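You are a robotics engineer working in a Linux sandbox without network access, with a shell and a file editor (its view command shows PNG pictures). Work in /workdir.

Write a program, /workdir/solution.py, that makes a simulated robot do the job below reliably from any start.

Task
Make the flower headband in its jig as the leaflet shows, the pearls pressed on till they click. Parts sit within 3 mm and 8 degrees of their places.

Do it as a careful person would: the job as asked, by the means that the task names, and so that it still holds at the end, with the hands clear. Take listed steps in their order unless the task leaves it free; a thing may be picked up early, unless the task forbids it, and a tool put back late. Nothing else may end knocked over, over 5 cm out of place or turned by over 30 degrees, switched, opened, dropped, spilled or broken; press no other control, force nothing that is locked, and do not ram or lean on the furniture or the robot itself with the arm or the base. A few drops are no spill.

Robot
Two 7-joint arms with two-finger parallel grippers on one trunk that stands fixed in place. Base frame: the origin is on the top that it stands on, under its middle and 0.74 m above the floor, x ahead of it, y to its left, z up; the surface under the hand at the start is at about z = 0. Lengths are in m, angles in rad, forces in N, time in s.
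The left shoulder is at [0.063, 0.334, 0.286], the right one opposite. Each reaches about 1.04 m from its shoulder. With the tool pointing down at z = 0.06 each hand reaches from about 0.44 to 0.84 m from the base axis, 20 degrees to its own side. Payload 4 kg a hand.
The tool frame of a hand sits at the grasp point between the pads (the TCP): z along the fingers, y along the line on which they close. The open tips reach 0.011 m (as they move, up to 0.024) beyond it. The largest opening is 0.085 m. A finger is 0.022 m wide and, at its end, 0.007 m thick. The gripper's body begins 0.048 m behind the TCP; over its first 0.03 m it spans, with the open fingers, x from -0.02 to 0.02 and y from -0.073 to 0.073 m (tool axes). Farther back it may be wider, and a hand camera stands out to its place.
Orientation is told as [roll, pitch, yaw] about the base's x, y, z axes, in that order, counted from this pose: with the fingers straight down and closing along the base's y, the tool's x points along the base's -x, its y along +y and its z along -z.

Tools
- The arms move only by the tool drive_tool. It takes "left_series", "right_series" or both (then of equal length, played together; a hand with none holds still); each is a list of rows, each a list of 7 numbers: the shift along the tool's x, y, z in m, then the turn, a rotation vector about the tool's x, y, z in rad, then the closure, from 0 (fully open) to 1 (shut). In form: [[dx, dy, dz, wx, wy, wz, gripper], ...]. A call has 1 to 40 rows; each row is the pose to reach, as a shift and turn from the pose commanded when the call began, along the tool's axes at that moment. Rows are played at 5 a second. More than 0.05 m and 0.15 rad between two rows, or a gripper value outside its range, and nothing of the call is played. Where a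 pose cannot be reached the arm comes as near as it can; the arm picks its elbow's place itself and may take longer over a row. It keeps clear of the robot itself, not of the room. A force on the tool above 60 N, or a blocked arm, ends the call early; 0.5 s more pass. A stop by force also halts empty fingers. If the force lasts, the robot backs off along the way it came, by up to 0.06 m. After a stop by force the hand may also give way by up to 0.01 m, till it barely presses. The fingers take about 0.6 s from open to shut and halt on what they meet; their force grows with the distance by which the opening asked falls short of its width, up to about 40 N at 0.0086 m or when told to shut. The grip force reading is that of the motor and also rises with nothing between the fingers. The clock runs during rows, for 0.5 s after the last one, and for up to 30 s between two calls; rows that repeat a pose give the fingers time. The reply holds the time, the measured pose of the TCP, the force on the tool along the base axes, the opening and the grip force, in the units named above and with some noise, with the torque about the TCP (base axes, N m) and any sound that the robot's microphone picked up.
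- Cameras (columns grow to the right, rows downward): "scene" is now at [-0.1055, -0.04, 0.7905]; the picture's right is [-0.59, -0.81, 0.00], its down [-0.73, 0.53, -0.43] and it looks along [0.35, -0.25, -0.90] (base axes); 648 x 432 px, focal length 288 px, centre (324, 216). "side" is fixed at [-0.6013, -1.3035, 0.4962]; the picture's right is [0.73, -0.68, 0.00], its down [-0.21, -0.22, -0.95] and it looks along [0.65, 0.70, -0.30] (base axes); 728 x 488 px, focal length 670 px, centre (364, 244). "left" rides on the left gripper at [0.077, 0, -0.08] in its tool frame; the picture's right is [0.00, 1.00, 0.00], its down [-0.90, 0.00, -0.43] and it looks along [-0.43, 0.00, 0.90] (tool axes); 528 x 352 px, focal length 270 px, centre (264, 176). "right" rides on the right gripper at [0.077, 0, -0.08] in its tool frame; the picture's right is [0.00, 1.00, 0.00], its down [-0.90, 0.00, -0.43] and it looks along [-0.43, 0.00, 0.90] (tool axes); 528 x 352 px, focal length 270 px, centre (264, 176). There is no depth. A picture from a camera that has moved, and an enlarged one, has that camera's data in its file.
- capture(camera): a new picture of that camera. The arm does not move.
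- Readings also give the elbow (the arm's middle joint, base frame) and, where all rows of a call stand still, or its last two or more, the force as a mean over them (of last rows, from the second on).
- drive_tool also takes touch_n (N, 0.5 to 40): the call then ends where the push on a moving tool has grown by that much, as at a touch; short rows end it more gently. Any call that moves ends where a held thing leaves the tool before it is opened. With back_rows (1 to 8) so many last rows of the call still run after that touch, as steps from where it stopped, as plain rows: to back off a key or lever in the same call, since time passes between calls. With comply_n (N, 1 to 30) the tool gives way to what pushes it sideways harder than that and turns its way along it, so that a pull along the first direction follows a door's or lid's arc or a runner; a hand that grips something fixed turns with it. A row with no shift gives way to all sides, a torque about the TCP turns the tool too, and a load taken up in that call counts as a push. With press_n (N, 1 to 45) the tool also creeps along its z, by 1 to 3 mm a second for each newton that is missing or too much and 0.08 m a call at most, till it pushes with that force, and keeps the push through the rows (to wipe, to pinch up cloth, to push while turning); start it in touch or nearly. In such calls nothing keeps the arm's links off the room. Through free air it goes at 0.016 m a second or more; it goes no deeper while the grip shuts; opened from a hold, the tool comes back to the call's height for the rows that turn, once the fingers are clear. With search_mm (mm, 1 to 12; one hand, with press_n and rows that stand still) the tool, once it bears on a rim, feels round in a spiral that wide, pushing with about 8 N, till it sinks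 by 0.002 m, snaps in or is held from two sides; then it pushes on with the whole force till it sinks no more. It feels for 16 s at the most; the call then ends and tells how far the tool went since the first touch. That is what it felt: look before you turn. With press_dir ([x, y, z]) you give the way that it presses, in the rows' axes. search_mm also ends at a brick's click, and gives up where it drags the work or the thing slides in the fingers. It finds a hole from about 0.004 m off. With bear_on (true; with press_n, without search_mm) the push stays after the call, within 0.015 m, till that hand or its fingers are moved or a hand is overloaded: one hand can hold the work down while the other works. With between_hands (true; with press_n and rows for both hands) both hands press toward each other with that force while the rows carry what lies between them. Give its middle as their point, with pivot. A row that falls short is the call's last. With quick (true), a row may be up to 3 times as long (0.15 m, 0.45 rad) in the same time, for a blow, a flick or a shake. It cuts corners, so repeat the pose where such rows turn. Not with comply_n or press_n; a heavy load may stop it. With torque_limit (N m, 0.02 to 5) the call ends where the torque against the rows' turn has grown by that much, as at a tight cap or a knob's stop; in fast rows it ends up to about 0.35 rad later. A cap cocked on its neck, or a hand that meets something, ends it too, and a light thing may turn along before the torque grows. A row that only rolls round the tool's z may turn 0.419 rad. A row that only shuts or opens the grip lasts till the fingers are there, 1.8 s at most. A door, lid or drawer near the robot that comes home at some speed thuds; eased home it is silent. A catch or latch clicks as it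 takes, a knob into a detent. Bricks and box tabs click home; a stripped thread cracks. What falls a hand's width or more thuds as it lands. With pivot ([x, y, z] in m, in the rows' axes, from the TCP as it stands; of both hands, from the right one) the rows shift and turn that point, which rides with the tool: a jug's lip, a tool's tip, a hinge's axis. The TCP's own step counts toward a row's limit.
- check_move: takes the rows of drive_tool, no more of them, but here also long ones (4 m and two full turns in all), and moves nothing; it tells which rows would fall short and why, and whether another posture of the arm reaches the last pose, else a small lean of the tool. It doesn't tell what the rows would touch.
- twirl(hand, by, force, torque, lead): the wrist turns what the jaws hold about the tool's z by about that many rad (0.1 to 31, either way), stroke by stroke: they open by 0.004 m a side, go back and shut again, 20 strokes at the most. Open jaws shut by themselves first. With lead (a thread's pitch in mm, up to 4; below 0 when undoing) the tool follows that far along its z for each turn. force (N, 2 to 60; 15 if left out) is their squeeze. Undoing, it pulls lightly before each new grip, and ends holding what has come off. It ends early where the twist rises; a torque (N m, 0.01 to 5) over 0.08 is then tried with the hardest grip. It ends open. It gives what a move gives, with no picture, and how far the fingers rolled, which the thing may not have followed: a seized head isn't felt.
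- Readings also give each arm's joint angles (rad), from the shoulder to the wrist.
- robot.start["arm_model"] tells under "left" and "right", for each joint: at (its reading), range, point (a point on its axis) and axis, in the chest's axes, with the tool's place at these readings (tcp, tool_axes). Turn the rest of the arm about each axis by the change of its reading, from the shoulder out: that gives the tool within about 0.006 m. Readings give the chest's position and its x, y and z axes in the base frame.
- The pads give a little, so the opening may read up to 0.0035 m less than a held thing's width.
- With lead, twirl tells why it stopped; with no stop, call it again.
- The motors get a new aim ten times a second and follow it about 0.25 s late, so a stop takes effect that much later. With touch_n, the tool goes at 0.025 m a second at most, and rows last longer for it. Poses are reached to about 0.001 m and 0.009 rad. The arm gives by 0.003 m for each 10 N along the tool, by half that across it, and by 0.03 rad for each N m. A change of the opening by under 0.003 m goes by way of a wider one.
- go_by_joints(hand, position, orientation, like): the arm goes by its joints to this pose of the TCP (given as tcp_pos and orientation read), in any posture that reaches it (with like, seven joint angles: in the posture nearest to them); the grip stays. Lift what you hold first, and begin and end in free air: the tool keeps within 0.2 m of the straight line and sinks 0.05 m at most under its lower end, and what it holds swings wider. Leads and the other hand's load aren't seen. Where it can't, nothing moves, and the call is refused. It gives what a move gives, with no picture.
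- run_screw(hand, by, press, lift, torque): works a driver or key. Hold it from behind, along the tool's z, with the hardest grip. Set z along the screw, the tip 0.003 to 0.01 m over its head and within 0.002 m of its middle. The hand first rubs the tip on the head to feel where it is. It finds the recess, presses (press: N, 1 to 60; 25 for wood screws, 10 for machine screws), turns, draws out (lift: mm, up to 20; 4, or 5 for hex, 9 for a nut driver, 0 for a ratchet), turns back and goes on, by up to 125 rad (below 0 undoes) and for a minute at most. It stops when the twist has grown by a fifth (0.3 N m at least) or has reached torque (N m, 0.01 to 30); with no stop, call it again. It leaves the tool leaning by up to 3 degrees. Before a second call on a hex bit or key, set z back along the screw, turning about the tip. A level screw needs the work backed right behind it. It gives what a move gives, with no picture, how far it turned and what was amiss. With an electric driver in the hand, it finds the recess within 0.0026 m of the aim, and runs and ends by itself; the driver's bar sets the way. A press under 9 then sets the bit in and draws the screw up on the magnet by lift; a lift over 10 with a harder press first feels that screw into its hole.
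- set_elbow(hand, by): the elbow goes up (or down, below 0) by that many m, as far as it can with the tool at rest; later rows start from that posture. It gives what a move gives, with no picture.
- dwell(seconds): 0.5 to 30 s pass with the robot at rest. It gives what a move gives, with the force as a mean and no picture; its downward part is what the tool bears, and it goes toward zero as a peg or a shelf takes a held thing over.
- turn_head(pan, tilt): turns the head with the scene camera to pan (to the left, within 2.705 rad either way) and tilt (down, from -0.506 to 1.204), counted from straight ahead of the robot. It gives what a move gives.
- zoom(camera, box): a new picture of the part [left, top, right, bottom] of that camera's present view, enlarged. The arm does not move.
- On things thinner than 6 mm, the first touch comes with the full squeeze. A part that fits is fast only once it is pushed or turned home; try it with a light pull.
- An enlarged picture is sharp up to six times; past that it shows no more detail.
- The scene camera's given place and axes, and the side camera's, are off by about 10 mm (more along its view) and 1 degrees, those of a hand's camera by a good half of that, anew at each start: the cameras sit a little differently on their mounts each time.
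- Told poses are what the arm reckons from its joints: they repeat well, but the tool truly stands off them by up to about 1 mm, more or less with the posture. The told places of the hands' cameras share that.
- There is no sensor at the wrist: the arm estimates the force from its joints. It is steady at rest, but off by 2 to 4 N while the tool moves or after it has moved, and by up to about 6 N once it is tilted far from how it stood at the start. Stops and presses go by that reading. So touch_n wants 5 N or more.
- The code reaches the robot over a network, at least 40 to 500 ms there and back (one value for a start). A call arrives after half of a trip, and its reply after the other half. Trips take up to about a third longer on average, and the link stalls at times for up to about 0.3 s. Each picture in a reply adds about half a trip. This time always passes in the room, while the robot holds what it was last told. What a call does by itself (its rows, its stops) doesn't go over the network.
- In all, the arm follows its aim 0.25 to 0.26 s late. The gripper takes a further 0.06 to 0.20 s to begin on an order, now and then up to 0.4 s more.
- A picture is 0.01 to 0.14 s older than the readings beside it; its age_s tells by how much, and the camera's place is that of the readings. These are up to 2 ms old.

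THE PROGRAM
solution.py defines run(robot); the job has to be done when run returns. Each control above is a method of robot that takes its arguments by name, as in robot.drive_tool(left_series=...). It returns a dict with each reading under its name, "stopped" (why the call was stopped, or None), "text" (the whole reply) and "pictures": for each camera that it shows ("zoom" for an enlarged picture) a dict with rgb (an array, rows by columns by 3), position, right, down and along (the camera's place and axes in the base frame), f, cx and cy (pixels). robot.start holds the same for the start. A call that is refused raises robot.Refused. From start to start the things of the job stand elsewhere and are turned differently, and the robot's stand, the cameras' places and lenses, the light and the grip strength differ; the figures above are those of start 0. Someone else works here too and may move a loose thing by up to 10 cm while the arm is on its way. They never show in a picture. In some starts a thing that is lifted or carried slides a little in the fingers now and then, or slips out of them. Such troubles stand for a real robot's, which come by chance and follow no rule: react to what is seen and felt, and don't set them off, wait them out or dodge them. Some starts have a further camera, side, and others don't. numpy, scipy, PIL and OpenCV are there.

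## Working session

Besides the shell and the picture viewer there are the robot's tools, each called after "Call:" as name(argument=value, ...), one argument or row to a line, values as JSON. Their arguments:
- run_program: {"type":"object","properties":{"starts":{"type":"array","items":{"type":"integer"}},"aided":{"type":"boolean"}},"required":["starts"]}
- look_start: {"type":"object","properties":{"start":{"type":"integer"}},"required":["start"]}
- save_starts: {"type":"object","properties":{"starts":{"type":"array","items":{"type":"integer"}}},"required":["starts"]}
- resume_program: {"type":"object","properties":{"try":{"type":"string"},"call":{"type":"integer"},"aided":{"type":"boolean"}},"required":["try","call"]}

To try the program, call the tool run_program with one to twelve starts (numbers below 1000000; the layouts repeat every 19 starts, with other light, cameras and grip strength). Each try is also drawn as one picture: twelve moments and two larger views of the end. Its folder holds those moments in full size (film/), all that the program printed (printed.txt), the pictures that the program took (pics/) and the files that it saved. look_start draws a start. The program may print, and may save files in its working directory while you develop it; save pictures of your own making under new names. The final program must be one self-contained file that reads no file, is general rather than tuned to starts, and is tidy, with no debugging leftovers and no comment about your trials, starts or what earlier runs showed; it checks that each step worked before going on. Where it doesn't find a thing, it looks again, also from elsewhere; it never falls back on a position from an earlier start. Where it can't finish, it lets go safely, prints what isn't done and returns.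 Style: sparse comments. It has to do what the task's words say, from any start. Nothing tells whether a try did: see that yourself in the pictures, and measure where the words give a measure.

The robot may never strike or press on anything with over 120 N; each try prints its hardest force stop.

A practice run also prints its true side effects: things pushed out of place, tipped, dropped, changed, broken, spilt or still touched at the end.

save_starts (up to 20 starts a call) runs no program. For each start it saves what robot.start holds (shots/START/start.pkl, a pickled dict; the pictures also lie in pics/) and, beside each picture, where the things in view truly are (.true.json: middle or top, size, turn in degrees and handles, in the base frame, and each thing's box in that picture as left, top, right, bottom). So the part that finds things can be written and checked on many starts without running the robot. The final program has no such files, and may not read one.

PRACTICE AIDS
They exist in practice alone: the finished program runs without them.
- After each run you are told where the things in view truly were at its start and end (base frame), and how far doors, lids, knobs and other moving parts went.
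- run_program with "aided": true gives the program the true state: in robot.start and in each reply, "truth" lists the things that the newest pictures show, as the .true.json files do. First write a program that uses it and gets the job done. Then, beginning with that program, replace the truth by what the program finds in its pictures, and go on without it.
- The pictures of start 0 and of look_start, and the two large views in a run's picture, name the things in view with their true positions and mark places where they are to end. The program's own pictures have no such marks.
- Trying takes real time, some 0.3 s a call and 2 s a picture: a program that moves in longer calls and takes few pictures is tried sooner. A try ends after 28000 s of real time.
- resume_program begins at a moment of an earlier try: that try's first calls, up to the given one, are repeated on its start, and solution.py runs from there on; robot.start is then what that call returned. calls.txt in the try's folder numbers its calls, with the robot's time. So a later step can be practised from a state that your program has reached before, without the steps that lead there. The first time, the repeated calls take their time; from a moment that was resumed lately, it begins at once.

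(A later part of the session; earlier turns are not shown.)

```bash
cd /workdir; cat src/a_head.py src/b_view.py
```

```text
"""Makes the flower headband in its jig: band, three layers of petal rings, three pearls."""
from collections import namedtuple
from contextlib import suppress
import itertools

import cv2
import numpy as np
from scipy.ndimage import map_coordinates
from scipy.spatial.transform import Rotation

pi = np.pi
deg = np.radians
UP = np.array([0.0, 0.0, 1.0])

# The kit. The jig and the band share a frame: origin in the arc's centre, x to the middle post.
JIG_TOP = 0.012
PLATE = (-0.073, 0.094, -0.094, 0.094)
ARC_R, ARC_HALF_WIDTH, ARC_END = 0.062, 0.002, deg(138)
PINS = [(0.0553, 0), (-0.0234, 0.0504), (-0.0234, -0.0504), (-0.0496, 0.038), (-0.0496, -0.038)]
PIN_R, PIN_H = 0.004, 0.012
BAND_H, PAD_R, POST_R, POST_RING = 0.014, 0.0145, 0.0025, 0.077
POSTS = {'left': (deg(44), 0.032), 'middle': (0.0, 0.038), 'right': (deg(-44), 0.032)}
RING_H, PEARL_R, PEARL_FOOT = 0.006, 0.008, 0.007
PEARL_PROFILE = np.array([(0.006, -0.007), (0.0078, -0.004), (0.00817, -0.0006), (0.0074, 0.0029), (0.0048, 0.0058), (0, 0.007)])
# Roughly, a pearl is a ball with a flat cut off it, and the hole in that.
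BALL_R, BALL_DROP, FLAT_R, HOLE_R = 0.0082, 0.0011, 0.0059, 0.0028
BOARD_TOP, PEDESTAL = 0.012, 0.020
STRIP = (0.150, 0.045)
LEAFLET_W, LEAFLET_H, LEAFLET_LEAN = 0.42, 0.265, 0.125
WALL_BEHIND_JIG, NEXT_LEAFLETS = 0.42, (0.15, 0.5)

# A petal ends in half an ellipse, cap; across is the ring's width between the fingers.
Ring = namedtuple('Ring', 'petals tip cap across')
RINGS = {
    'green': Ring(8, 0.0289, (0.0052, 0.0066), 0.0533), 'pink': Ring(6, 0.0241, (0.0045, 0.0070), 0.0437),
    'purple': Ring(5, 0.0211, (0.0039, 0.0060), 0.0380), 'blue': Ring(5, 0.0211, (0.0039, 0.0060), 0.0380),
    'white': Ring(8, 0.0161, (0.0030, 0.0037), 0.0295), 'yellow': Ring(6, 0.0145, (0.0027, 0.0042), 0.0266)}
HUES = {'green': (115, 35), 'pink': (335, 28), 'band': (335, 28), 'purple': (268, 24),
        'blue': (210, 17), 'yellow': (62, 20), 'wood': (31, 13)}

# The leaflet's steps 3 to 6. Each ring has a petal pointing to the jig's right.
STEPS = [('blue', 'right'), ('purple', 'left'), ('green', 'middle'),
         ('yellow', 'right'), ('yellow', 'left'), ('pink', 'middle'), ('white', 'middle'),
         ('pearl', 'right'), ('pearl', 'left'), ('pearl', 'middle')]
PETAL_YAW = -pi / 2


class Trouble(Exception):
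    pass


def wrap(a, period=2 * pi):
    return (a + period / 2) % period - period / 2


def norm(v):
    return np.linalg.norm(v, axis=-1)


def heading(a):
    return np.stack([np.cos(a), np.sin(a), np.zeros_like(a)], -1)


def turn(rotvec):
    return Rotation.from_rotvec(rotvec).as_matrix()


def square_to(axes):
    """Rotations that have these z axes."""
    u = np.cross(axes, [0.6, 0.64, 0.48])
    u /= norm(u)[..., None]
    return np.stack([u, np.cross(axes, u), axes], -1)


def circle(count):
    return heading(np.linspace(0, 2 * pi, count, endpoint=False))


def frame(position=(0, 0, 0), rotation=None, yaw=0.0):
    T = np.eye(4)
    T[:3, :3] = turn(UP * yaw) if rotation is None else rotation
    T[:3, 3] = position
    return T


def inv(T):
    return frame(-T[:3, :3].T @ T[:3, 3], T[:3, :3].T)


def apply(T, points):
    return np.asarray(points) @ T[:3, :3].T + T[:3, 3]


def shifted(T, shift):
    return frame(T[:3, 3] + shift, T[:3, :3])


def nudged(T, step):
    return T @ frame(step[:3], turn(step[3:]))


def rotvec_of(T):
    return Rotation.from_matrix(T[:3, :3]).as_rotvec()


def step_to(start, end):
    gap = inv(start) @ end
    return np.r_[gap[:3, 3], rotvec_of(gap)]


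def yaw_of(T):
    return np.arctan2(T[..., 1, 0] - T[..., 0, 1], T[..., 0, 0] + T[..., 1, 1])


def tilt_of(T):
    return np.arccos(np.clip(T[..., 2, 2], -1, 1))


def ramp(x, low, high):
    return np.clip((x - low) / (high - low), 0, 1)


def post_foot(post):
    return POST_RING * heading(POSTS[post][0])


def foot_of(kind):
    """How far a part's underside lies below the origin of its frame."""
    return {'band': 0.0, 'pearl': PEARL_FOOT}.get(kind, RING_H / 2)


def radius_of(kind):
    return RINGS[kind].tip if kind in RINGS else {'band': POST_RING + PAD_R, 'pearl': PEARL_R}[kind]


def like_turns(kind):
    """The turns about its axis that leave a part looking the same."""
    count = RINGS[kind].petals if kind in RINGS else {'band': 1, 'pearl': 24}[kind]
    return np.arange(count) * 2 * pi / count


# ---------------------------------------------------------------- pictures

def grey_of(rgb):
    """The colour that this camera gives the grey table."""
    px = rgb[::3, ::3].reshape(-1, 3).astype(float)
    px = px[(px.min(1) > 50) & (px.max(1) < 250)]
    if len(px) < 100:
        return np.full(3, 170.0)
    chroma = np.log(px[:, [0, 2]] / px[:, [1]])
    centre = np.zeros(2)
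    for radius in (0.25, 0.12, 0.06, 0.04):
        distance = norm(chroma - centre)
        near = distance <= max(radius, np.percentile(distance, 2))
        centre = np.median(chroma[near], 0)
    return np.exp([centre[0], 0, centre[1]]) * np.median(px[near, 1])


class View:
    """A picture with the camera's corrected pose, and maps of how much each pixel looks like a part."""

    def __init__(self, picture, grey, fix=np.zeros(6)):
        balance = np.stack([np.interp(np.arange(256), [0, level, 255], [0, 1, 255 / grey.mean()]) for level in grey], 1)
        self.rgb = balance.astype(np.float32)[picture['rgb'], [0, 1, 2]]
        u, _, vt = np.linalg.svd(np.array([picture['right'], picture['down'], picture['along']], float).T)
        self.told = frame(picture['position'], u @ vt)
        self.pose = nudged(self.told, fix)
        self.f = picture['f']
        self.centre = np.array([picture['cx'], picture['cy']]) - 0.5
        self.size = np.array(self.rgb.shape[1::-1])
        self.hand = None
        self.maps = {}

    @property
    def eye(self):
        return self.pose[:3, 3]

    def project(self, points, pose=None):
        local = apply(inv(self.pose if pose is None else pose), points)
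        return self.f * local[..., :2] / np.maximum(local[..., 2:], 1e-6) + self.centre

    def rays(self, pixels):
        xy = (np.asarray(pixels, float) - self.centre) / self.f
        return np.concatenate([xy, np.ones_like(xy[..., :1])], -1) @ self.pose[:3, :3].T

    def at_height(self, point, z):
        return self.eye + (point - self.eye) * (z - self.eye[2]) / (point[2] - self.eye[2])

    def inside(self, pixels, margin=1):
        return np.all((pixels >= margin) & (pixels <= self.size - 1 - margin), -1)

    def shows(self, points):
        seen = self.inside(self.project(points))
        return seen if self.hand is None else seen & ~behind_fingers(points, self.eye, *self.hand)

    def sample(self, name, pixels):
        return map_coordinates(self.map(name), [pixels[..., 1], pixels[..., 0]], order=1, mode='nearest')

    def contrast(self, name, within, without):
        if name == 'any':
            return norm(np.stack([self.sample(k, within) - self.sample(k, without) for k in range(3)], -1))
        return self.sample(name, within) - self.sample(name, without)

    def map(self, name):
        if name not in self.maps:
            smooth = cv2.GaussianBlur(self.rgb, (0, 0), 0.7)
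            low, high = smooth.min(2), smooth.max(2)
            if name in HUES:
                hue, saturation, _ = cv2.split(cv2.cvtColor(smooth, cv2.COLOR_RGB2HSV))
                middle, half = HUES[name]
                least = {'blue': 0.3, 'pink': 0.08, 'band': 0.08}.get(name, 0.15)
                value = (ramp(abs(wrap(hue - middle, 360)), half + 7, half - 7)
                         * ramp(saturation, least, least + 0.2) * ramp(high, 0.2, 0.4))
            elif name == 'white':
                value = np.maximum(2 * low - high, 0)
            elif name == 'light':
                value = smooth.mean(2)
            else:
                value = np.sqrt(smooth[..., name])
            self.maps[name] = value.astype(np.float32)
        return self.maps[name]


def tip_reach(width):
    """How far the fingertips stand beyond the TCP at this opening."""
    return np.sqrt(0.0575 ** 2 - (width / 2 - 0.0056) ** 2) - 0.033


def behind_fingers(points, eye, tool, width):
    to_tool = inv(tool)
    start, end = apply(to_tool, eye), apply(to_tool, points)
    rise = np.maximum(end[..., 2] - start[2], 1e-6)
    hidden = np.zeros(end.shape[:-1], bool)
    tip = tip_reach(width) + 0.002
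    for z in np.linspace(tip, tip - 0.07, 15):
        p = start + (end - start) * np.minimum((z - start[2]) / rise, 1)[..., None]
        linkage = z < tip - 0.039
        inner = min(width / 2 - 0.0005, 0.058 + z)
        outer, half = (0.075, 0.021) if linkage else (width / 2 + 0.016, 0.0125)
        hidden |= (p[..., 2] < tip) & (abs(p[..., 0]) < half) & (abs(p[..., 1]) > inner) & (abs(p[..., 1]) < outer)
    return hidden


class Plan:
    """A view laid flat on a level plane."""

    def __init__(self, view, z, centre, half, step, leaflet=None):
        self.view, self.step = view, step
        offsets = np.arange(-half, half, step)
        x, y = np.meshgrid(centre[0] + offsets, centre[1] + offsets)
        self.points = np.stack([x, y, np.full_like(x, z)], -1)
        self.pixels = view.project(self.points).astype(np.float32)
        self.known = view.inside(self.pixels)
        if leaflet is not None:
            self.known &= ~behind_leaflet(self.points, view.eye, leaflet)
        self.grain = norm(view.eye - [centre[0], centre[1], z]) / view.f

    def map(self, name):
        image = self.view.map(name)
        if self.step > 1.5 * self.grain:
            image = cv2.GaussianBlur(image, (0, 0), 0.4 * self.step / self.grain)
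        return cv2.remap(image, self.pixels[..., 0], self.pixels[..., 1], cv2.INTER_LINEAR) * self.known

    def mean(self, image, inner, outer):
        n = int(outer / self.step) + 1
        r = np.hypot(*np.mgrid[-n:n + 1, -n:n + 1]) * self.step
        kernel = ((r >= inner) & (r <= outer)).astype(np.float32)
        return cv2.filter2D(image.astype(np.float32), -1, kernel / kernel.sum(), borderType=cv2.BORDER_CONSTANT)

    def morph(self, image, operation, radius):
        n = 2 * round(radius / self.step) + 1
        return cv2.morphologyEx(image, operation, cv2.getStructuringElement(cv2.MORPH_ELLIPSE, (n, n)))

    def sample(self, image, points):
        cells = (points[..., :2] - self.points[0, 0, :2]) / self.step
        return map_coordinates(image.astype(np.float32), [cells[..., 1], cells[..., 0]], order=1)

    def peaks(self, score, least, apart, most=12):
        n = 2 * int(apart / self.step) + 1
        rows, cols = np.nonzero((score >= cv2.dilate(score, np.ones((n, n)))) & (score > least))
        found = []
        for i in np.argsort(-score[rows, cols]):
            p = self.points[rows[i], cols[i]]
            if all(norm(p - q) > apart for _, q in found):
                found.append((float(score[rows[i], cols[i]]), p))
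            if len(found) == most:
                break
        return found


def behind_leaflet(points, eye, leaflet):
    start, end = apply(inv(leaflet), eye), apply(inv(leaflet), points)
    normal = np.array([LEAFLET_H, 0, -LEAFLET_LEAN])
    a, b = start @ normal, end @ normal
    hit = start + (end - start) * (a / np.minimum(a - b, -1e-9))[..., None]
    return (b > -0.002) & (abs(hit[..., 1]) < LEAFLET_W / 2 + 0.012) & (hit[..., 2] < LEAFLET_H + 0.01)


# ---------------------------------------------------------------- finding things roughly

def turned(points, yaws):
    c, s = np.cos(yaws)[..., None], np.sin(yaws)[..., None]
    x, y, z = np.asarray(points, float).T
    return np.stack([c * x - s * y, s * x + c * y, z + 0 * c], -1)


def plate_edges(count=12):
    x0, x1, y0, y1 = PLATE
    t = np.linspace(0.06, 0.94, count)
    xs, ys, one = x0 + (x1 - x0) * t, y0 + (y1 - y0) * t, np.ones(count)
    sides = [(x0 * one, ys, pi), (x1 * one, ys, 0), (xs, y0 * one, -pi / 2), (xs, y1 * one, pi / 2)]
    return (np.vstack([np.c_[x, y, 0 * one] for x, y, _ in sides]),
            np.vstack([heading(a * one) for _, _, a in sides]))


def spot_jig(view, centre, half):
    plan = Plan(view, JIG_TOP, centre, half, 0.0015)
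    light = plan.map('white')
    ground = cv2.morphologyEx(light, cv2.MORPH_OPEN, np.ones((7, 7)))
    line = ramp((light - ground) / (ground + 0.2), 0.1, 0.35) * (ground > 0.3)
    line = cv2.dilate(line, np.ones((3, 3)))
    score = plan.mean(line, ARC_R - 0.0015, ARC_R + 0.0015) - 0.6 * (
        plan.mean(line, 0.025, 0.05) + plan.mean(line, 0.070, 0.076))
    yaws = deg(np.arange(0, 360, 2.0))
    angles = deg(np.arange(-178, 180, 4.0))
    pattern = np.where(abs(angles) < ARC_END, 1.0, -2.0) / np.sum(abs(angles) < ARC_END)
    edge, out = plate_edges()
    found = []
    for value, p in plan.peaks(score, 0.22, 0.03, 4):
        arc = plan.sample(line, p + turned(ARC_R * heading(angles), yaws)) @ pattern
        within, beyond = (plan.sample(ground, p + turned(edge + d * out, yaws)) for d in (-0.006, 0.010))
        fit = arc + 0.7 * np.mean(ramp((beyond - within) / (within + 0.1), 0.05, 0.2) * (within > 0.3), 1)
        if fit.max() > 0.6:
            found.append((fit.max(), frame(p, yaw=yaws[fit.argmax()])))
    return sorted(found, key=lambda item: -item[0])


def spot_leaflet(view, jig):
    """The frame at the middle of the leaflet's lower edge, x pointing behind it."""
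    across = np.linspace(-0.48, 0.48, 17) * LEAFLET_W
    up = np.linspace(0.1, 0.7, 7)[:, None] * [LEAFLET_LEAN, 0, LEAFLET_H]
    slope, side = np.array([LEAFLET_LEAN, 0, LEAFLET_H]) * 0.03, np.array([0, LEAFLET_W / 2, 0])
    foot = np.c_[0 * across, across, 0 * across]
    paper = np.vstack([foot + slope, up + 0.97 * side, up - 0.97 * side])
    around = np.vstack([foot - [0.008, 0, 0], up + 1.05 * side, up - 1.05 * side])
    light = cv2.dilate(view.map('white'), np.ones((3, 3)))

    def level(points, image):
        pixels = view.project(points)
        cols, rows = np.clip(pixels.round(), 0, view.size - 1).astype(int).transpose(3, 0, 1, 2)
        return np.where(view.inside(pixels), image[rows, cols], np.nan)

    best = np.array([0.2, 0.0, 0.0])
    for spans, steps in (((0.12, 0.2, 0.5), (0.008, 0.016, 0.04)), ((0.008, 0.016, 0.04), (0.002, 0.003, 0.008))):
        xs, ys, yaws = (np.arange(b - s, b + s + 1e-9, d) for b, s, d in zip(best, spans, steps))
        places = apply(jig, [(x, y, -JIG_TOP) for x in xs for y in ys])[:, None, None]
        rise = (level(places + turned(paper, yaws + yaw_of(jig)), light)
                - level(places + turned(around, yaws + yaw_of(jig)), view.map('white')))
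        score = np.mean(np.clip(np.nan_to_num(rise), -0.1, 0.25), -1) / 0.25
        i, k = np.unravel_index(score.argmax(), score.shape)
        best = np.array([xs[i // len(ys)], ys[i % len(ys)], yaws[k]])
    return score.max(), jig @ frame([best[0], best[1], -JIG_TOP], yaw=best[2])


def spot_band(view, centre, half, z, leaflet):
    plan = Plan(view, z + BAND_H / 2, centre, half, 0.002, leaflet)
    pink = plan.map('band')
    wide = cv2.dilate(pink, np.ones((3, 3)))
    yaws = deg(np.arange(0, 360, 2.0))
    pads = np.vstack([post_foot(post) + 0.009 * circle(8) for post in POSTS])
    arc = ARC_R * heading(np.linspace(-ARC_END, ARC_END, 40))
    clear = np.vstack([0.042 * circle(8), ARC_R * heading(deg(np.arange(152, 210, 8.0))),
                       0.082 * heading(deg(np.r_[-22, 22, 75:290:30]))])
    found = []
    for _, p in plan.peaks(plan.mean(wide, 0.059, 0.065) - plan.mean(wide, 0, 0.045), 0.25, 0.02, 4):
        fit = sum(weight * plan.sample(image, p + turned(points, yaws)).mean(1)
                  for weight, image, points in ((0.5, pink, pads), (0.5, wide, arc), (-1, pink, clear)))
        if fit.max() > 0.45:
            found.append((fit.max(), frame([p[0], p[1], z], yaw=yaws[fit.argmax()])))
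    return sorted(found, key=lambda item: -item[0])


def spot_rings(view, kind, centre, half, z, leaflet):
    """Patches of the ring's colour and size; the clearer their petals, the higher they rank."""
    ring = RINGS[kind]
    plan = Plan(view, z, centre, half, max(0.001, half / 300), leaflet)
    like = colour = plan.map(kind)
    if kind == 'white':
        like = ramp(plan.morph(colour, cv2.MORPH_TOPHAT, 1.2 * ring.tip), 0.05, 0.35) * ramp(colour, 0.7, 1.0)
    solid = plan.morph(like, cv2.MORPH_CLOSE, 0.004)
    score = plan.mean(solid, 0, 0.8 * ring.tip) - plan.mean(solid, 1.15 * ring.tip, 1.5 * ring.tip)
    angles = np.linspace(0, 2 * pi, 96, endpoint=False)
    rim = ring.tip * heading(angles)
    nearby = np.array([(x, y, 0) for x in range(-2, 3) for y in range(-2, 3)]) * 0.05 * ring.tip
    found = []
    for value, p in plan.peaks(score, 0.25, ring.tip, 20):
        within, beyond = (np.percentile(plan.sample(colour, p + share * rim), 78) for share in (0.5, 1.35))
        if within < beyond + 0.1:
            continue
        around = plan.sample(like, p + nearby[:, None, None] + np.linspace(0.72, 1.08, 10)[:, None, None] * rim)
        around = (around[:, :-2] + around[:, 1:-1] + around[:, 2:]) / 3
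        petals = np.mean(around * np.exp(1j * ring.petals * angles), -1)
        clarity = abs(petals) / (around.std(-1) + 0.04)
        best = np.unravel_index(clarity.argmax(), clarity.shape)
        p = p + nearby[best[0]] * (clarity[best] > 0.35)
        found.append((value * clarity[best], frame(p, yaw=np.angle(petals[best]) / ring.petals)))
    return sorted(found, key=lambda item: -item[0])


def band_outline():
    return np.vstack([ARC_R * heading(np.linspace(-ARC_END, ARC_END, 50))] + [post_foot(post) + 0.012 * circle(10) for post in POSTS])


def bare_spots(view, band):
    """Poses near the band's in which it would lie on the bare table."""
    plan = Plan(view, 0, band[:3, 3], 0.22, 0.002)
    light = plan.map('light')
    bare = (plan.map('white') > 0.8 * light) & (abs(light - 0.9) < 0.45) & view.shows(plan.points)
    bare |= plan.morph(plan.map('band'), cv2.MORPH_DILATE, 0.008) > 0.3
    roomy = plan.mean(bare, 0, 0.014)
    spots = [frame(band[:3, 3] * (1, 1, 0) + d * way, yaw=yaw_of(band) + yaw)
             for yaw in deg([0, 45, -45, 90, -90]) for d in (0.04, 0.08) for way in circle(8)]
    return [spot for spot in spots if plan.sample(roomy, apply(spot, band_outline())).min() > 0.9]


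def boards_near(view, centre):
    plan = Plan(view, BOARD_TOP, centre, 0.06, 0.003)
    return plan.points[plan.mean(plan.map('wood') > 0.5, 0, 0.012) > 0.5]


def strip_outlines(view, centre, half, leaflet):
    """The narrow wooden strip on which the pearls come."""
    plan = Plan(view, BOARD_TOP, centre, half, 0.002, leaflet)
    wood = cv2.morphologyEx((plan.map('wood') > 0.5).astype(np.uint8), cv2.MORPH_CLOSE, np.ones((5, 5)))
    outlines = [cv2.convexHull(plan.points[outline[:, 0, 1], outline[:, 0, 0], :2].astype(np.float32))
                for outline in cv2.findContours(wood, cv2.RETR_EXTERNAL, cv2.CHAIN_APPROX_SIMPLE)[0]]
    return [outline for outline in outlines if np.all(abs(np.sort(cv2.minAreaRect(outline)[1])[::-1] - STRIP) < (0.02, 0.016))]


def spot_pearls(view, centre, half, z, leaflet):
    """Pale spots that are whiter or lighter than all round them; those on the strip rank first."""
    plan = Plan(view, z, centre, half, max(0.001, half / 300), leaflet)
    maps = plan.map('white'), plan.map('light')
    score = np.max([plan.mean(image, 0, 0.006) - plan.mean(image, 0.0105, 0.014) for image in maps], 0)
    inside, outside = np.vstack([0.003 * circle(24), 0.0055 * circle(24)]), 0.012 * circle(24)
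    strips = strip_outlines(view, centre, half + 0.1, leaflet)
    found = []
    for _, p in plan.peaks(score * (plan.mean(plan.known, 0, 0.012) > 0.95), 0.12, 0.012, 80):
        bodies = [np.percentile(plan.sample(image, p + inside), 35) for image in maps]
        rise = max(body - np.percentile(plan.sample(image, p + outside), 80) for body, image in zip(bodies, maps))
        if rise > 0.08 and bodies[0] > 0.6 * max(bodies[1], 0.8):
            on_strip = any(cv2.pointPolygonTest(strip, p[:2].tolist(), True) > -0.008 for strip in strips)
            found.append((rise + 3 * on_strip, frame(p)))
    return sorted(found, key=lambda item: -item[0])
```

```bash
cd /workdir; cat src/c_fit.py src/d_arm.py
```

```text
# ---------------------------------------------------------------- measuring things exactly

Shape = namedtuple('Shape', 'feature outline')
Fit = namedtuple('Fit', 'pose share fix')


def prism(points, normals, low, high):
    def outline(eye):
        away = np.sum((points - eye) * normals, 1) > 0
        return points + UP * np.where(away, high, low)[:, None], normals, np.cross(UP, normals)
    return outline


def band_shape():
    arc = heading(np.linspace(-ARC_END + 0.03, ARC_END - 0.03, 130))
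    rim = heading(np.linspace(-2.2, 2.2, 50))
    points = [(ARC_R + ARC_HALF_WIDTH) * arc, (ARC_R - ARC_HALF_WIDTH) * arc]
    normals = [arc, -arc]
    free = np.all([norm(points[0] - post_foot(post)) > PAD_R + 0.002 for post in POSTS], 0)
    points[0], normals[0] = points[0][free], arc[free]
    for post, (angle, _) in POSTS.items():
        normals.append(turned(rim, np.array(angle)))
        points.append(post_foot(post) + PAD_R * normals[-1])
    for side in (1, -1):
        points.append((ARC_R + np.linspace(-0.001, 0.001, 6))[:, None] * heading(side * ARC_END))
        normals.append(np.tile(heading(side * (ARC_END + pi / 2)), (6, 1)))
    return Shape('band', prism(np.vstack(points), np.vstack(normals), 0.0005, BAND_H - 0.0005))


def ring_shape(kind):
    ring = RINGS[kind]
    (long, wide), half = ring.cap, heading(np.linspace(-1.35, 1.35, 17))
    yaws = like_turns(kind)
    points = turned(half * [long, wide, 0] + [ring.tip - long, 0, 0], yaws).reshape(-1, 3)
    normals = turned(half * [wide, long, 0], yaws).reshape(-1, 3)
    normals /= norm(normals)[:, None]

    def outline(eye):
        # The outline runs where the sight line grazes the rounded edge.
        surface = np.cross(points - eye, np.cross(UP, normals)) * np.copysign(1, eye[2])
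        surface /= norm(surface)[:, None]
        return points + 0.45 * RING_H * (surface - normals), surface, np.cross(points - eye, surface) / norm(eye)
    return Shape(kind, outline)


def pearl_outline(eye):
    axes = square_to(eye / norm(eye))
    normals = circle(72) @ axes.T
    grazing = normals + axes[:, 2] * PEARL_R / norm(eye)
    rims = heading(np.arctan2(grazing[:, 1], grazing[:, 0]))[:, None] * PEARL_PROFILE[:, :1] + UP * PEARL_PROFILE[:, 1:]
    farthest = np.argmax(np.sum(rims * grazing[:, None], -1), 1)
    return rims[np.arange(len(rims)), farthest], normals, np.cross(axes[:, 2], normals)


def arc_shape():
    arc = heading(np.linspace(-ARC_END + 0.06, ARC_END - 0.06, 110))
    normals = np.vstack([arc, -arc])
    return Shape('light', prism(ARC_R * np.vstack([arc, arc]) + ARC_HALF_WIDTH * normals, normals, 0, 0))


def plate_outline(eye):
    edge, out = plate_edges(24)
    away = np.sum((edge - eye) * out, 1) > 0
    return edge[away], -out[away], np.cross(UP, out[away])


SHAPES = {'arc': arc_shape(), 'plate': Shape('light', plate_outline), 'band': band_shape(),
          'pearl': Shape('white', pearl_outline), **{kind: ring_shape(kind) for kind in RINGS}}
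GRAIN = 0.000125
CAMERA_DOUBT = np.array([0.005, 0.005, 0.008, 0.012, 0.012, 0.012])


def find_edges(view, shape, pose, reach, covered):
    """Seeks the shape's outline within reach of where the pose puts it."""
    local, normals, tangents = shape.outline(apply(inv(pose), view.eye))
    points = apply(pose, local)
    shown = view.shows(points) & ~hidden_by(points, view.eye, covered)
    local, points, normals, tangents = local[shown], points[shown], normals[shown], tangents[shown]
    pixels = view.project(points)
    along = view.project(apply(pose, local + 1e-4 * tangents)) - pixels
    across = np.c_[along[:, 1], -along[:, 0]] / norm(along)[:, None]
    gain = np.sum(across * (view.project(apply(pose, local + 1e-4 * normals)) - pixels), 1)
    across *= np.sign(gain)[:, None]
    metres = norm(points - view.eye) / view.f
    steps = np.linspace(-1, 1, 61)
    span = np.maximum(reach / metres, 3.0)[:, None]
    probes = pixels[:, None] + (span * steps)[..., None] * across[:, None]
    gap = np.maximum(span / 20, 1.5)[..., None] * across[:, None]
    drop = view.contrast(shape.feature, probes - gap, probes + gap)
    best = np.argmax(drop * (1 - 0.4 * steps ** 2), 1)
    peak = drop[np.arange(len(best)), best]
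    weight = np.maximum(drop - 0.6 * peak[:, None], 0) * (abs(steps - steps[best][:, None]) * span < np.maximum(span / 10, 2))
    offset = span[:, 0] * (weight @ steps) / (weight.sum(1) + 1e-9)
    found = pixels + offset[:, None] * across
    good = (peak > 0.08) & (best > 0) & (best < len(steps) - 1) & view.inside(found, 2)
    return local[good], found[good], across[good] * metres[good, None], len(local)


def hidden_by(points, eye, discs):
    hidden = np.zeros(len(points), bool)
    for centre, radius in discs:
        cross = eye + (points - eye) * ((centre[2] - eye[2]) / (points[:, 2] - eye[2]))[:, None]
        hidden |= norm(cross - centre) < radius
    return hidden


def refine(kind, views, pose, spread, reach=0.003, least=0.0007, fix=None, covered=(), shaded=False):
    """Fits a part's pose to its outline in the views; with fix, the camera's mounting too.

    spread is the doubt about the given pose, in its own axes: three shifts and three turns.
    """
    shape = SHAPES[kind]
    doubt = np.maximum(np.r_[spread, CAMERA_DOUBT if fix is not None else []], 1e-7)
    x = np.r_[np.zeros(6), fix if fix is not None else []] / doubt

    def moved(x):
        return nudged(pose, (x * doubt)[:6])

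    def misses(x, edges):
        part, out = moved(x), []
        for view, (local, found, across, _) in zip(views, edges):
            camera = view.pose if fix is None else nudged(view.told, (x * doubt)[6:])
            out.append(np.sum((view.project(apply(part, local), camera) - found) * across, 1))
        return np.concatenate(out)

    for window in [*np.maximum(reach * np.array([1, 0.6, 0.3]), 2 * least), 1.6 * least, least]:
        # A part's own colour tells its outline from others; any change of colour places it more exactly.
        if (window < 2 * least and shape.feature != 'light') or (shaded and shape.feature == 'white'):
            shape = shape._replace(feature='any')
        edges = [find_edges(view, shape, moved(x), window, covered) for view in views]
        trust = np.concatenate([np.full(len(e[0]), min(1, 30 / max(len(e[0]), 1))) for e in edges]) / 1e-4 ** 2
        for scale in (window / 2, window / 3, window / 4, window / 4):
            miss = misses(x, edges)
            slopes = np.stack([misses(x + 1e-3 * e, edges) - miss for e in np.eye(len(x))], 1) / 1e-3
            weighted = slopes.T * trust / (1 + (miss / scale) ** 2) ** 2
            x = x - np.linalg.solve(weighted @ slopes + np.eye(len(x)), weighted @ miss + x)
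        if fix is not None:
            for view in views:
                view.pose = nudged(view.told, (x * doubt)[6:])
    share = np.sum(abs(misses(x, edges)) < 0.0004) / max(sum(e[3] for e in edges), 20)
    return Fit(moved(x), share, (x * doubt)[6:])


def measure(kind, view, pose, reach, covered=(), depth=0.004, needed=0.68, free=False):
    """The part's pose near the given one. Unless free, its height and tilt stand if the picture agrees with them."""
    turnable = 0.1 * (kind != 'pearl')
    yaws = np.array([0, 1, -1]) * like_turns(kind)[1] / 3 if kind in RINGS else [0]
    for shaded, tiltable, yaw in itertools.product((False, True), (0, turnable), yaws):
        fit = refine(kind, [view], pose @ frame(yaw=yaw), [depth] * 3 + [tiltable, tiltable, turnable], reach,
                     covered=covered, shaded=shaded)
        if fit.share > (0.5 if kind == 'band' else needed) and norm((fit.pose - pose)[:3, 3]) < 0.008 + 2 * depth:
            break
    else:
        return None
    close = dict(reach=0, covered=covered, shaded=True)
    gap = inv(pose) @ refine(kind, [view], fit.pose, [depth] * 3 + [turnable] * 3, **close).pose
    if tilt_of(gap) > min(0.002 / radius_of(kind), deg(4.5)):
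        return pose @ gap
    gap = frame(gap[:3, 3], yaw=yaw_of(gap))
    if free:
        return pose @ gap
    agrees = abs(gap[2, 3]) < (0.002 if kind == 'pearl' else 0.0015)
    gap[2, 3] *= not agrees
    return refine(kind, [view], pose @ gap, [0.002, 0.002, 0.002 * (not agrees), 0, 0, turnable], **close).pose


def ring_posture(kind, views, centre, covered):
    """The best fit of a ring that may lean any way."""
    leans = [np.zeros(3)] + [deg(tilt) * heading(deg(a)) for tilt in (25, 50, 85) for a in range(tilt, 360 + tilt, 45)]
    trials = [frame(centre, turn(lean) @ turn(UP * like_turns(kind)[1] * third / 3)) for lean in leans for third in range(3)]
    fits = [refine(kind, views, trial, [0.01] * 3 + [0.25] * 3, 0.004, covered=covered) for trial in trials]
    best = max(fits, key=lambda fit: fit.share)
    return best._replace(pose=best.pose @ frame(rotation=turn([pi * (best.pose[2, 2] < 0), 0, 0])))


def edges_about(view, point, half):
    """A plane through the point, square to the line of sight, and a map of how near an edge each spot on it is."""
    plane = frame(point, square_to((point - view.eye) / norm(point - view.eye)))
    x, y = np.meshgrid(*[np.arange(-half, half, GRAIN)] * 2)
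    pixels = view.project(apply(plane, np.stack([x, y, 0 * x], -1)))
    image = cv2.GaussianBlur(np.stack([view.sample(k, pixels) for k in range(3)], -1), (0, 0), 1.0)
    edges = cv2.Canny(np.clip(190 * image, 0, 255).astype(np.uint8), 8, 16, L2gradient=True)
    return plane, np.exp(-np.minimum(cv2.distanceTransform(~edges, cv2.DIST_L2, 5) * GRAIN / 0.0003, 5) ** 2)


def find_ball(view, point, reach):
    """The centre of a pale ball of a pearl's size near the point, or None."""
    plane, edges = edges_about(view, point, reach + 0.01)
    radii = np.hypot(*np.meshgrid(*[np.arange(-0.01, 0.01, GRAIN)] * 2))
    found = []
    for scale in np.linspace(0.91, 1.21, 11):
        rim = (abs(radii - scale * BALL_R) < 0.0001).astype(np.float32)
        _, share, _, cell = cv2.minMaxLoc(cv2.matchTemplate(edges, rim / rim.sum(), cv2.TM_CCORR))
        found.append((share, scale, apply(plane, [*(np.array(cell) * GRAIN - reach), 0])))
    share, scale, centre = max(found, key=lambda item: item[0])
    body = view.project(centre + np.vstack([r * circle(24) for r in (0.003, 0.005, 0.007)]) @ plane[:3, :3].T)
    pale = np.median(view.sample('white', body) / (view.sample('light', body) + 1e-6)) > 0.5
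    return view.eye + (centre - view.eye) / scale if share > 0.58 and pale else None


def pearl_support(view, centre, axes):
    """For each way that a pearl's top may point: how much of its ball, flat and hole would show, and how much does."""
    plane, edges = edges_about(view, centre, 0.012)
    axes = axes @ plane[:3, :3]
    spokes, middle = np.einsum('nij,kj->nki', square_to(axes), circle(48)), (BALL_DROP - PEARL_FOOT) * axes[:, None]
    ball, flat, hole = BALL_R * circle(48) + 0 * middle, middle + FLAT_R * spokes, middle + HOLE_R * spokes
    facing = np.tile(ramp(axes[:, 2:], 0.05, 0.3), 48)
    uncut = np.sum((ball - middle) * axes[:, None], -1) > 0
    weights = np.hstack([uncut, 0.7 * np.maximum(facing, flat[..., 2] < 0), 0.5 * facing])
    points = np.hstack([ball, flat, hole])
    cells = (points[..., :2] / (1 + points[..., 2:] / norm(centre - view.eye)) + 0.012) / GRAIN
    cols, rows = np.moveaxis(cells.round().astype(int), -1, 0)
    shifts = itertools.product(range(-6, 7), repeat=2)
    return weights.sum(1), np.max([np.sum(weights * edges[rows + i, cols + j], 1) for i, j in shifts], 0)


def pearl_posture(views, centre):
    """The pose of a pearl that may lie any way up, or None if the views don't agree on one."""
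    sightings = [(view, find_ball(view, centre, 0.012)) for view in views]
    sightings = [(view, point) for view, point in sightings if point is not None]
    if len(sightings) < 2:
        return None
    rays = np.array([(point - view.eye) / norm(point - view.eye) for view, point in sightings])
    across = np.eye(3) - 0.999 * rays[:, :, None] * rays[:, None]
    centre = np.linalg.solve(across.sum(0), sum(A @ point for A, (_, point) in zip(across, sightings)))
    heights = np.linspace(1, -1, 1200)
    axes = np.sqrt(1 - heights ** 2)[:, None] * heading(2.4 * np.arange(len(heights))) + heights[:, None] * UP
    due, shown = np.mean([pearl_support(view, centre, axes) for view, _ in sightings], 0)
    # A slight tilt hardly shows, and a pearl doesn't rest at one.
    best = np.argmax(shown - 0.6 * due + 2.5 * (heights == 1))
    return frame(centre + BALL_DROP * axes[best], square_to(axes[best])) if shown[best] > 0.7 * due[best] else None


# ---------------------------------------------------------------- the arms

DOWN = np.diag([-1.0, 1.0, -1.0, 1.0])
MOUNT = frame([0.077, 0, -0.0804], turn([0, deg(-25.5), 0]) @ turn(UP * pi / 2))
WRIST = np.array([0, 0, -0.3095, 1])
NEAREST, FARTHEST, MOST_TWIST = 0.257, 0.722, 2.85
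FULL_OPENING, FINGER_HALF = 0.085, 0.011


def pointing(position, yaw, lean=0.0):
    """The tool's pose with the fingers down, leaning about the line on which they close."""
    return frame(position, turn(UP * yaw) @ turn([0, lean, 0])) @ DOWN


def line(start, end, stride=0.04):
    step = step_to(start, end)
    count = int(max(norm(step[:3]) / stride, norm(step[3:]) / 0.13)) + 1
    return [nudged(start, step * (i + 1) / count) for i in range(count)]


def zoom_box(picture, camera, centre, radius):
    local = apply(inv(camera), centre)
    size = np.array(picture['rgb'].shape[1::-1])
    half = size / size[1] * np.clip(picture['f'] * radius / local[2], size[1] / 12, size[1] / 2)
    middle = np.clip(picture['f'] * local[:2] / local[2] + [picture['cx'], picture['cy']], half, size - half)
    return np.r_[middle - half, middle + half].tolist()


class Arm:
    def __init__(self, robot, side):
        self.robot, self.side = robot, side
        self.outward = 1 if side == 'left' else -1
        start = robot.start
        points = start['arm_model'][side]['point']
        self.shoulder = np.add(start['chest position'], [points[0][0], points[0][1], points[1][2]])
        self.picture = start['pictures'][side]
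        self.grey, self.fix = grey_of(self.picture['rgb']), np.zeros(6)
        self.offset, self.looks = np.zeros(3), 0
        self.read(start)
        self.mount = inv(self.pose) @ View(self.picture, self.grey).told
        if norm(step_to(MOUNT, self.mount)) < 0.006:
            self.mount = MOUNT
        self.aim = self.pose
        self.opening = FULL_OPENING
        self.jig = self.grip = self.held = None
        self.heard = ''

    def read(self, reply):
        side = self.side
        rotation = Rotation.from_euler('xyz', reply[side + '_orientation']).as_matrix()
        self.pose = frame(self.offset + reply[side + '_tcp_pos'], rotation) @ DOWN
        self.width, self.force = reply[side + '_width'], np.array(reply[side + '_ft_force'])
        self.joints, self.elbow = reply[side + '_joint angles'], np.array(reply[side + '_elbow'])

    def bearing(self, poses):
        out = (poses @ WRIST)[..., :3] - self.shoulder
        return np.arctan2(out[..., 1], out[..., 0])

    def twist(self, poses):
        """About the last joint's angle: 0 with the camera facing the arm's own foot."""
        return wrap(yaw_of(poses @ DOWN) - self.bearing(poses) - pi)

    def present_twist(self):
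        joint = -self.outward * self.joints[6]
        return joint + wrap(self.twist(self.aim) - joint)

    def rows(self, poses, short=True):
        closure = float(np.clip(1 - self.opening / FULL_OPENING, 0, 1))
        rows = [np.zeros(6)]
        for step in (step_to(self.aim, pose) for pose in poses):
            if norm(step[3:] - rows[-1][3:]) > pi:
                step[3:] *= 1 - 2 * pi / norm(step[3:])
            gap = step - rows[-1]
            count = int(short * max(norm(gap[:3]) / 0.049, norm(gap[3:]) / 0.147)) + 1
            rows += list(np.linspace(rows[-1], step, count + 1)[1:])
        return {self.side + '_series': [[*row.tolist(), closure] for row in rows[1:]]}

    def can_follow(self, poses):
        picks = np.unique(np.linspace(0, len(poses) - 1, 40).round().astype(int))
        try:
            reply = self.robot.check_move(**self.rows([poses[i] for i in picks], short=False))
        except self.robot.Refused:
            return False
        return 'every row is in reach' in reply['text']

    def drive(self, poses, **options):
        """Plays the poses and tells whether the tool got to the last one."""
        for part in np.array_split(np.array(poses), (len(poses) + 19) // 20):
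            way = (part[-1] - self.aim)[:3, 3]
            reply = self.robot.drive_tool(**self.rows(part), **options)
            self.read(reply)
            self.heard += str(reply.get('heard', ''))
            miss = step_to(part[-1], self.pose)
            arrived = not reply['stopped'] and 'press_n' not in options and norm(miss[:3]) < 0.008 and norm(miss[3:]) < 0.04
            if arrived:
                # Rows count from the commanded pose, which isn't told: each free move corrects the guess at it.
                self.aim = nudged(part[-1], 0.6 * miss * (not options and norm(way) > 0.003))
            elif 'touch_n' in options and 'on the line' in str(reply['stopped']):
                self.aim = shifted(part[-1], way * ((self.pose - part[-1])[:3, 3] @ way) / (way @ way))
            else:
                self.aim = self.pose
            if self.held is not None and not self.is_holding():
                raise Trouble('it slipped out of the fingers')
            if not arrived:
                return False
        return True

    def go(self, pose, stride=0.04, **options):
        return self.drive(line(self.aim, pose, stride) + [pose], **options)

    def rise(self, by, stride=0.015, **options):
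        return self.go(shifted(self.aim, UP * by), stride, **options)

    def set_opening(self, opening):
        self.opening = min(opening, FULL_OPENING)
        self.drive([self.aim] * 3)

    def is_holding(self):
        return abs(self.width - self.grip.width) < 0.0035

    def take(self, grip):
        """Closes on a part that lies as the grip expects."""
        self.grip = grip
        self.set_opening(grip.width - 0.009)
        if not self.is_holding():
            self.set_opening(grip.gape)
            raise Trouble('the fingers did not get it')
        self.held = inv(grip.hold)

    def let_go(self):
        self.held = None
        self.set_opening(self.grip.width + 0.008)

    def look(self, centre=None, radius=None):
        if centre is None:
            picture = self.robot.capture(camera=self.side)['pictures'][self.side]
        else:
            box = zoom_box(self.picture, nudged(self.pose @ self.mount, self.fix), centre, radius)
            picture = self.robot.zoom(camera=self.side, box=box)['pictures']['zoom']
        view = View(picture, self.grey, self.fix)
        view.hand = (view.told @ inv(self.mount), self.width)
        # The tool's readings stand a little off the camera's; everything is reckoned by the camera's.
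        self.looks += 1
        self.offset = self.offset + (view.hand[0] - self.pose)[:3, 3] / self.looks
        self.pose = view.hand[0]
        return view
```

```bash
cd /workdir; cat src/e_plan.py
```

```text
# ---------------------------------------------------------------- planning

Grip = namedtuple('Grip', 'hold width gape dip cost')
LEANS = deg([0, 6, -6, 12, -12, 18, -18, 24, -24])
HOVER, CARRY_Z, PARK_Z = 0.06, 0.068, 0.40
LEAST_CLEARANCE = 0.008
FLATS = deg(36)
BODY = [(0.08, 0, -0.092, 0.022), (0, 0, -0.11, 0.05), (0, 0, -0.19, 0.05), (0, 0, -0.29, 0.065)]


def hand_spheres(opening, band=None):
    """The hand, and the band if it holds it in this pose, as spheres in the tool's frame."""
    spheres = list(BODY)
    for side in (1, -1):
        spheres += [(0, side * (opening / 2 + 0.005), 0.008, 0.015), (0, side * (0.034 + opening / 5), -0.045, 0.024)]
    if band is not None:
        spheres += [(*apply(band, p), 0.003) for p in ARC_R * heading(np.linspace(-ARC_END, ARC_END, 13))]
        spheres += [(*apply(band, post_foot(post)), PAD_R) for post in POSTS]
    return np.array(spheres)


def grips_for(kind, raised=False):
    """Ways to hold a part, each with the tool's pose in the part's frame and the fingertips' dip below its foot."""
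    if kind == 'band':
        centre, deepest = BAND_H / 2, -0.0015
        spots = [((ARC_R - 0.0005) * heading(a), a + pi / 2 + flip, 0.005, 0.019, 0.25 if abs(a) < 0.5 else 0)
                 for a in deg([-92, -81, -70, -22, 22, 70, 81, 92]) for flip in (0, pi)]
    elif kind == 'pearl':
        centre, deepest = 0.0, -0.001
        spots = [(np.zeros(3), a, 2 * PEARL_R, 2 * PEARL_R + 0.012, 0) for a in like_turns(kind)]
    else:
        centre, deepest = 0.0, 0.0055 if raised else 0.0002
        across = RINGS[kind].across
        spots = [(np.zeros(3), a, across, across + 0.012, 0) for a in np.arange(0, 2 * pi - 0.1, FLATS)]
    grips = []
    for (point, yaw, width, gape, cost), lean in itertools.product(spots, LEANS):
        slant = abs(np.sin(lean))
        # A thin grip moves toward the fingertips' lower corner when the tool leans.
        aside = 0.005 * np.sign(lean) if kind != 'band' and deepest < 0.002 else 0.0
        corner = (FINGER_HALF - abs(aside)) * slant
        dip = min(deepest, 0.002 + corner)
        depth = (centre + foot_of(kind) + dip - corner) / np.cos(lean)
        hold = pointing(point + UP * centre, yaw, lean) @ frame([aside, 0, depth - tip_reach(width)])
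        grips.append(Grip(hold, width, gape, dip, cost + (8 * slant if deepest < 0.002 else 0) * slant))
    return grips


def tipping_grip(lean):
    """Holds a lying pearl in the corner of the fingertips that goes down as the tool leans further."""
    aside = 0.0065 + 0.006 * min(lean, 0)
    depth = min(0.0045, (0.0071 + (FINGER_HALF + aside) * np.sin(lean)) / np.cos(lean))
    hold = pointing(np.zeros(3), 0, lean) @ frame([aside, 0, depth - tip_reach(2 * PEARL_R)])
    return Grip(hold, 2 * PEARL_R, 2 * PEARL_R + 0.012, 0.0, 0)


def finger_room(poses, gape, tip_z, discs):
    """The least distance from the fingertips to the discs (x, y, top, radius) that reach their height."""
    near = discs[discs[:, 2] > tip_z + 0.001]
    out = near[:, :3] - (poses @ [0, 0, tip_reach(gape), 1])[:, None, :3]
    along, across = (abs(np.sum(out * heading(yaw_of(poses @ DOWN) + a)[:, None], -1)) for a in (0, pi / 2))
    gap = np.hypot(np.maximum(along - FINGER_HALF, 0), np.maximum(abs(across - gape / 2 - 0.005) - 0.005, 0))
    return np.min(gap - near[:, 3], 1, initial=1.0)


def grip_room(kind, pose, grip, discs):
    return finger_room((pose @ grip.hold)[None], grip.gape, pose[2, 3] - foot_of(kind) - grip.dip, discs)[0]


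def drags_for(kind, pose, discs, liked):
    """Ways to draw a fallen part along under the shut fingertips: their shift, and a grip on its top. The best first."""
    centre, downhill = pose[:3, 3], pose[:3, 2] * (1, 1, 0) * (kind in RINGS)
    half = foot_of(kind) + radius_of(kind) * norm(downhill)
    near = discs[discs[:, 2] > centre[2] - half + 0.003]
    found = []
    for yaw, behind in itertools.product(deg(np.arange(0, 360, 15)), (0.0045, 0.0075, FINGER_HALF)):
        way = heading(yaw)
        tips = (FINGER_HALF - behind) * way + UP * half
        grips = [Grip(pointing(tips, yaw + flip, lean) @ frame(UP * -tip_reach(0)), 0, 0, -half - foot_of(kind) + 0.002, 0)
                 for flip in (0, pi) for lean in LEANS[:5]]
        room = grip_room(kind, frame(centre), grips[0], discs)
        free = [np.min(norm((near[:, :3] - centre - d * way)[:, :2]) - near[:, 3], initial=radius_of(kind) + d)
                for d in (0.004, 0.012, 0.024)]
        slope = downhill @ way if norm(downhill) < 0.95 else abs(downhill @ way)
        # A pearl rolls back under the fingertips by half their way.
        stroke = 2 * behind - 0.003
        found.append((sum(free) + 0.5 * stroke + 5 * min(room, 0) + 0.05 * slope + liked @ way, stroke * way, grips))
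    return [item[1:] for item in sorted(found, key=lambda item: -item[0])]


class Room:
    """What the hands must keep clear of: the head's mast, the arms' feet, the leaflets and the wall."""

    def __init__(self, arms):
        self.columns = [(0, 0, 0.055, 0.07), (0, 0, 0.035, 1.0)] + [(*arm.shoulder[:2], 0.06, 0.36) for arm in arms]
        self.jig = self.leaflet = None
        self.pan = 0.0
        self.failed = []

    def clearance(self, poses, spheres):
        points = np.einsum('nij,sj->nsi', poses[:, :3, :3], spheres[:, :3]) + poses[:, None, :3, 3]
        plates = [(*(d * heading(self.pan))[:2], 0.04, 0.13) for d in (0.035, -0.055)]
        gaps = [np.maximum(norm(points[..., :2] - (x, y)) - radius, points[..., 2] - top)
                for x, y, radius, top in self.columns + plates]
        if self.jig is not None:
            x, y, z = np.moveaxis(apply(inv(self.jig), points), -1, 0)
            gaps.append(WALL_BEHIND_JIG - x)
            gaps.append(np.max([NEXT_LEAFLETS[0] - x, NEXT_LEAFLETS[1] - abs(y), z - LEAFLET_H], 0))
            x, y, z = np.moveaxis(apply(inv(self.leaflet), points), -1, 0)
            before = (z * LEAFLET_LEAN - x * LEAFLET_H) / np.hypot(LEAFLET_LEAN, LEAFLET_H)
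            gaps.append(np.max([before, abs(y) - LEAFLET_W / 2, z - LEAFLET_H], 0) - 0.005)
            # Only the fingers may come near the table and the flowers.
            flowers = np.min([norm((points - apply(self.jig, post_foot(post)))[..., :2]) for post in POSTS], 0)
            above = np.minimum(z - 0.025, np.maximum(flowers - 0.02, z - 0.055))
            gaps.append(np.where(np.arange(len(spheres)) < len(BODY), above, 1))
        return np.min(np.min(gaps, 0) - spheres[:, 3], 1)

    def strain(self, arm, poses, spheres):
        """How awkward each pose is for the arm; infinite where it won't do."""
        span = norm((poses @ WRIST)[:, :3] - arm.shoulder)
        twist, clear = abs(arm.twist(poses)), self.clearance(poses, spheres)
        cost = (ramp(span, 0.285, NEAREST) + ramp(span, 0.66, FARTHEST) + ramp(twist, 1.8, MOST_TWIST)
                + 3 * ramp(clear, 0.035, LEAST_CLEARANCE) + 4 * tilt_of(poses @ DOWN))
        fine = (span > NEAREST) & (span < FARTHEST) & (twist < MOST_TWIST) & (clear > LEAST_CLEARANCE)
        return np.where(fine & (abs(arm.bearing(poses)) < 2.6), cost, np.inf)

    def routes(self, arm, start, end, spheres, twist=None):
        """Clear ways between two poses in free air, swinging round the arm's foot; the best first."""
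        ends = np.array([start, end])
        twists, bearings = arm.twist(ends), arm.bearing(ends)
        twists[0] = twists[0] if twist is None else twist
        radii, heights = norm((ends @ WRIST)[:, :2] - arm.shoulder[:2]), ends[:, 2, 3]
        leans = [rotvec_of(frame(yaw=-yaw_of(T @ DOWN)) @ T @ DOWN) for T in ends]
        t = np.linspace(0, 1, 200)
        bearing = np.interp(t, [0, 1], bearings)
        yaw = bearing + np.interp(t, [0, 1], twists) + pi
        rotations = (Rotation.from_rotvec(yaw[:, None] * UP)
                     * Rotation.from_rotvec(leans[0] + t[:, None] * (leans[1] - leans[0])))
        poses = np.tile(np.eye(4), (len(t), 1, 1))
        poses[:, :3, :3] = rotations.as_matrix() @ DOWN[:3, :3]
        to_wrist = poses[:, :3, :3] @ WRIST[:3]
        share = np.clip(0.1 / (abs(bearings[1] - bearings[0]) * radii.mean() + 1e-6), 0.25, 0.5)
        middle = np.sin(pi / 2 * ramp(np.minimum(t, 1 - t), 0, share))
        climb = ramp(t, 0, 2 * share) if heights[1] > heights[0] else ramp(t, 1 - 2 * share, 1)
        least = min(0.015, self.clearance(ends, spheres).min() - 0.003)
        found = []
        for arch, bulge in itertools.product((0, 0.06, 0.15, 0.28), (0, -0.04, 0.04, -0.1, 0.1, -0.2, -0.35)):
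            z = heights[0] + (heights[1] - heights[0]) * climb + arch * middle
            above = z + to_wrist[:, 2] - arm.shoulder[2]
            inner, outer = (np.sqrt(np.maximum(span ** 2 - above ** 2, 0.2 ** 2)) for span in (NEAREST, FARTHEST))
            radius = np.interp(t, [0, 1], radii) + bulge * middle
            radius += (np.clip(radius, inner, outer) - radius) * ramp(np.minimum(t, 1 - t), 0, 0.1)
            poses[:, :3, 3] = arm.shoulder + radius[:, None] * heading(bearing) - to_wrist
            poses[:, 2, 3] = z
            clear = self.clearance(poses[::3], spheres).min()
            if clear > least:
                strides = np.maximum(norm(np.diff(poses[:, :3, 3], axis=0)) / 0.04,
                                     (rotations[:-1].inv() * rotations[1:]).magnitude() / 0.115)
                way = np.r_[0, np.cumsum(strides)]
                picks = np.searchsorted(way, np.linspace(0, way[-1], int(way[-1]) + 2)[1:] - 1e-9)
                length = norm(np.diff(poses[:, :3, 3], axis=0)).sum()
                found.append((length + 2 * arch + 10 * max(0.035 - clear, 0), list(poses[picks[:-1]]) + [end]))
        return [poses for _, poses in sorted(found, key=lambda item: item[0])]

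    def viewpoints(self, arm, target, distance, sight=(0, -0.3), twist=None):
        """Poses from which the arm's camera sees the target in the given direction of its picture; the best first."""
        ray = np.array([*sight, 1.0])
        offset = apply(arm.mount, distance * ray / norm(ray))
        poses = np.array([pointing(np.zeros(3), yaw, lean) for yaw in deg(np.arange(0, 360, 15)) for lean in LEANS])
        poses[:, :3, 3] = target - poses[:, :3, :3] @ offset
        wanted = arm.present_twist() if twist is None else twist
        cost = self.strain(arm, poses, hand_spheres(arm.opening)) + (0.3 if twist is None else 2) * abs(arm.twist(poses) - wanted)
        return [(cost[i], poses[i]) for i in np.argsort(cost) if np.isfinite(cost[i])]

    def choices(self, arms, kind, pose, grips, goals, discs, busy):
        """Arm, grip and goal for moving a part; the least awkward first."""
        found = []
        goals = np.array(goals)
        for arm, grip in itertools.product(arms, grips):
            pick, puts = (pose @ grip.hold)[None], goals @ grip.hold
            spheres = hand_spheres(grip.gape)
            cost = max(self.strain(arm, np.vstack([pick, [shifted(pick[0], UP * HOVER)]]), spheres))
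            if np.isinf(cost):
                continue
            cost = cost + np.maximum(self.strain(arm, puts, spheres),
                                     self.strain(arm, np.array([shifted(T, UP * HOVER) for T in puts]), spheres))
            cost += 6 * ramp(grip_room(kind, pose, grip, discs), 0.003, -0.001)
            cost += 6 * ramp(finger_room(puts, grip.width + 0.008, goals[0, 2, 3] - foot_of(kind) + 0.001, discs), 0.003, -0.001)
            cost += 3 * sum(norm((pick[0] - T)[:3, 3]) < 0.015 and abs(pick[0, :3, 1] @ T[:3, 1]) > 0.9 for T in self.failed)
            cost += grip.cost + 0.15 * abs(arm.twist(puts) - arm.twist(pick))
            cost += 0.1 * abs(arm.twist(pick) - arm.present_twist()) if arm is busy else 1.2
            found += [(c, arm, grip, goal) for c, goal in zip(cost, goals) if np.isfinite(c)]
        return [item[1:] for item in sorted(found, key=lambda item: item[0])]
```

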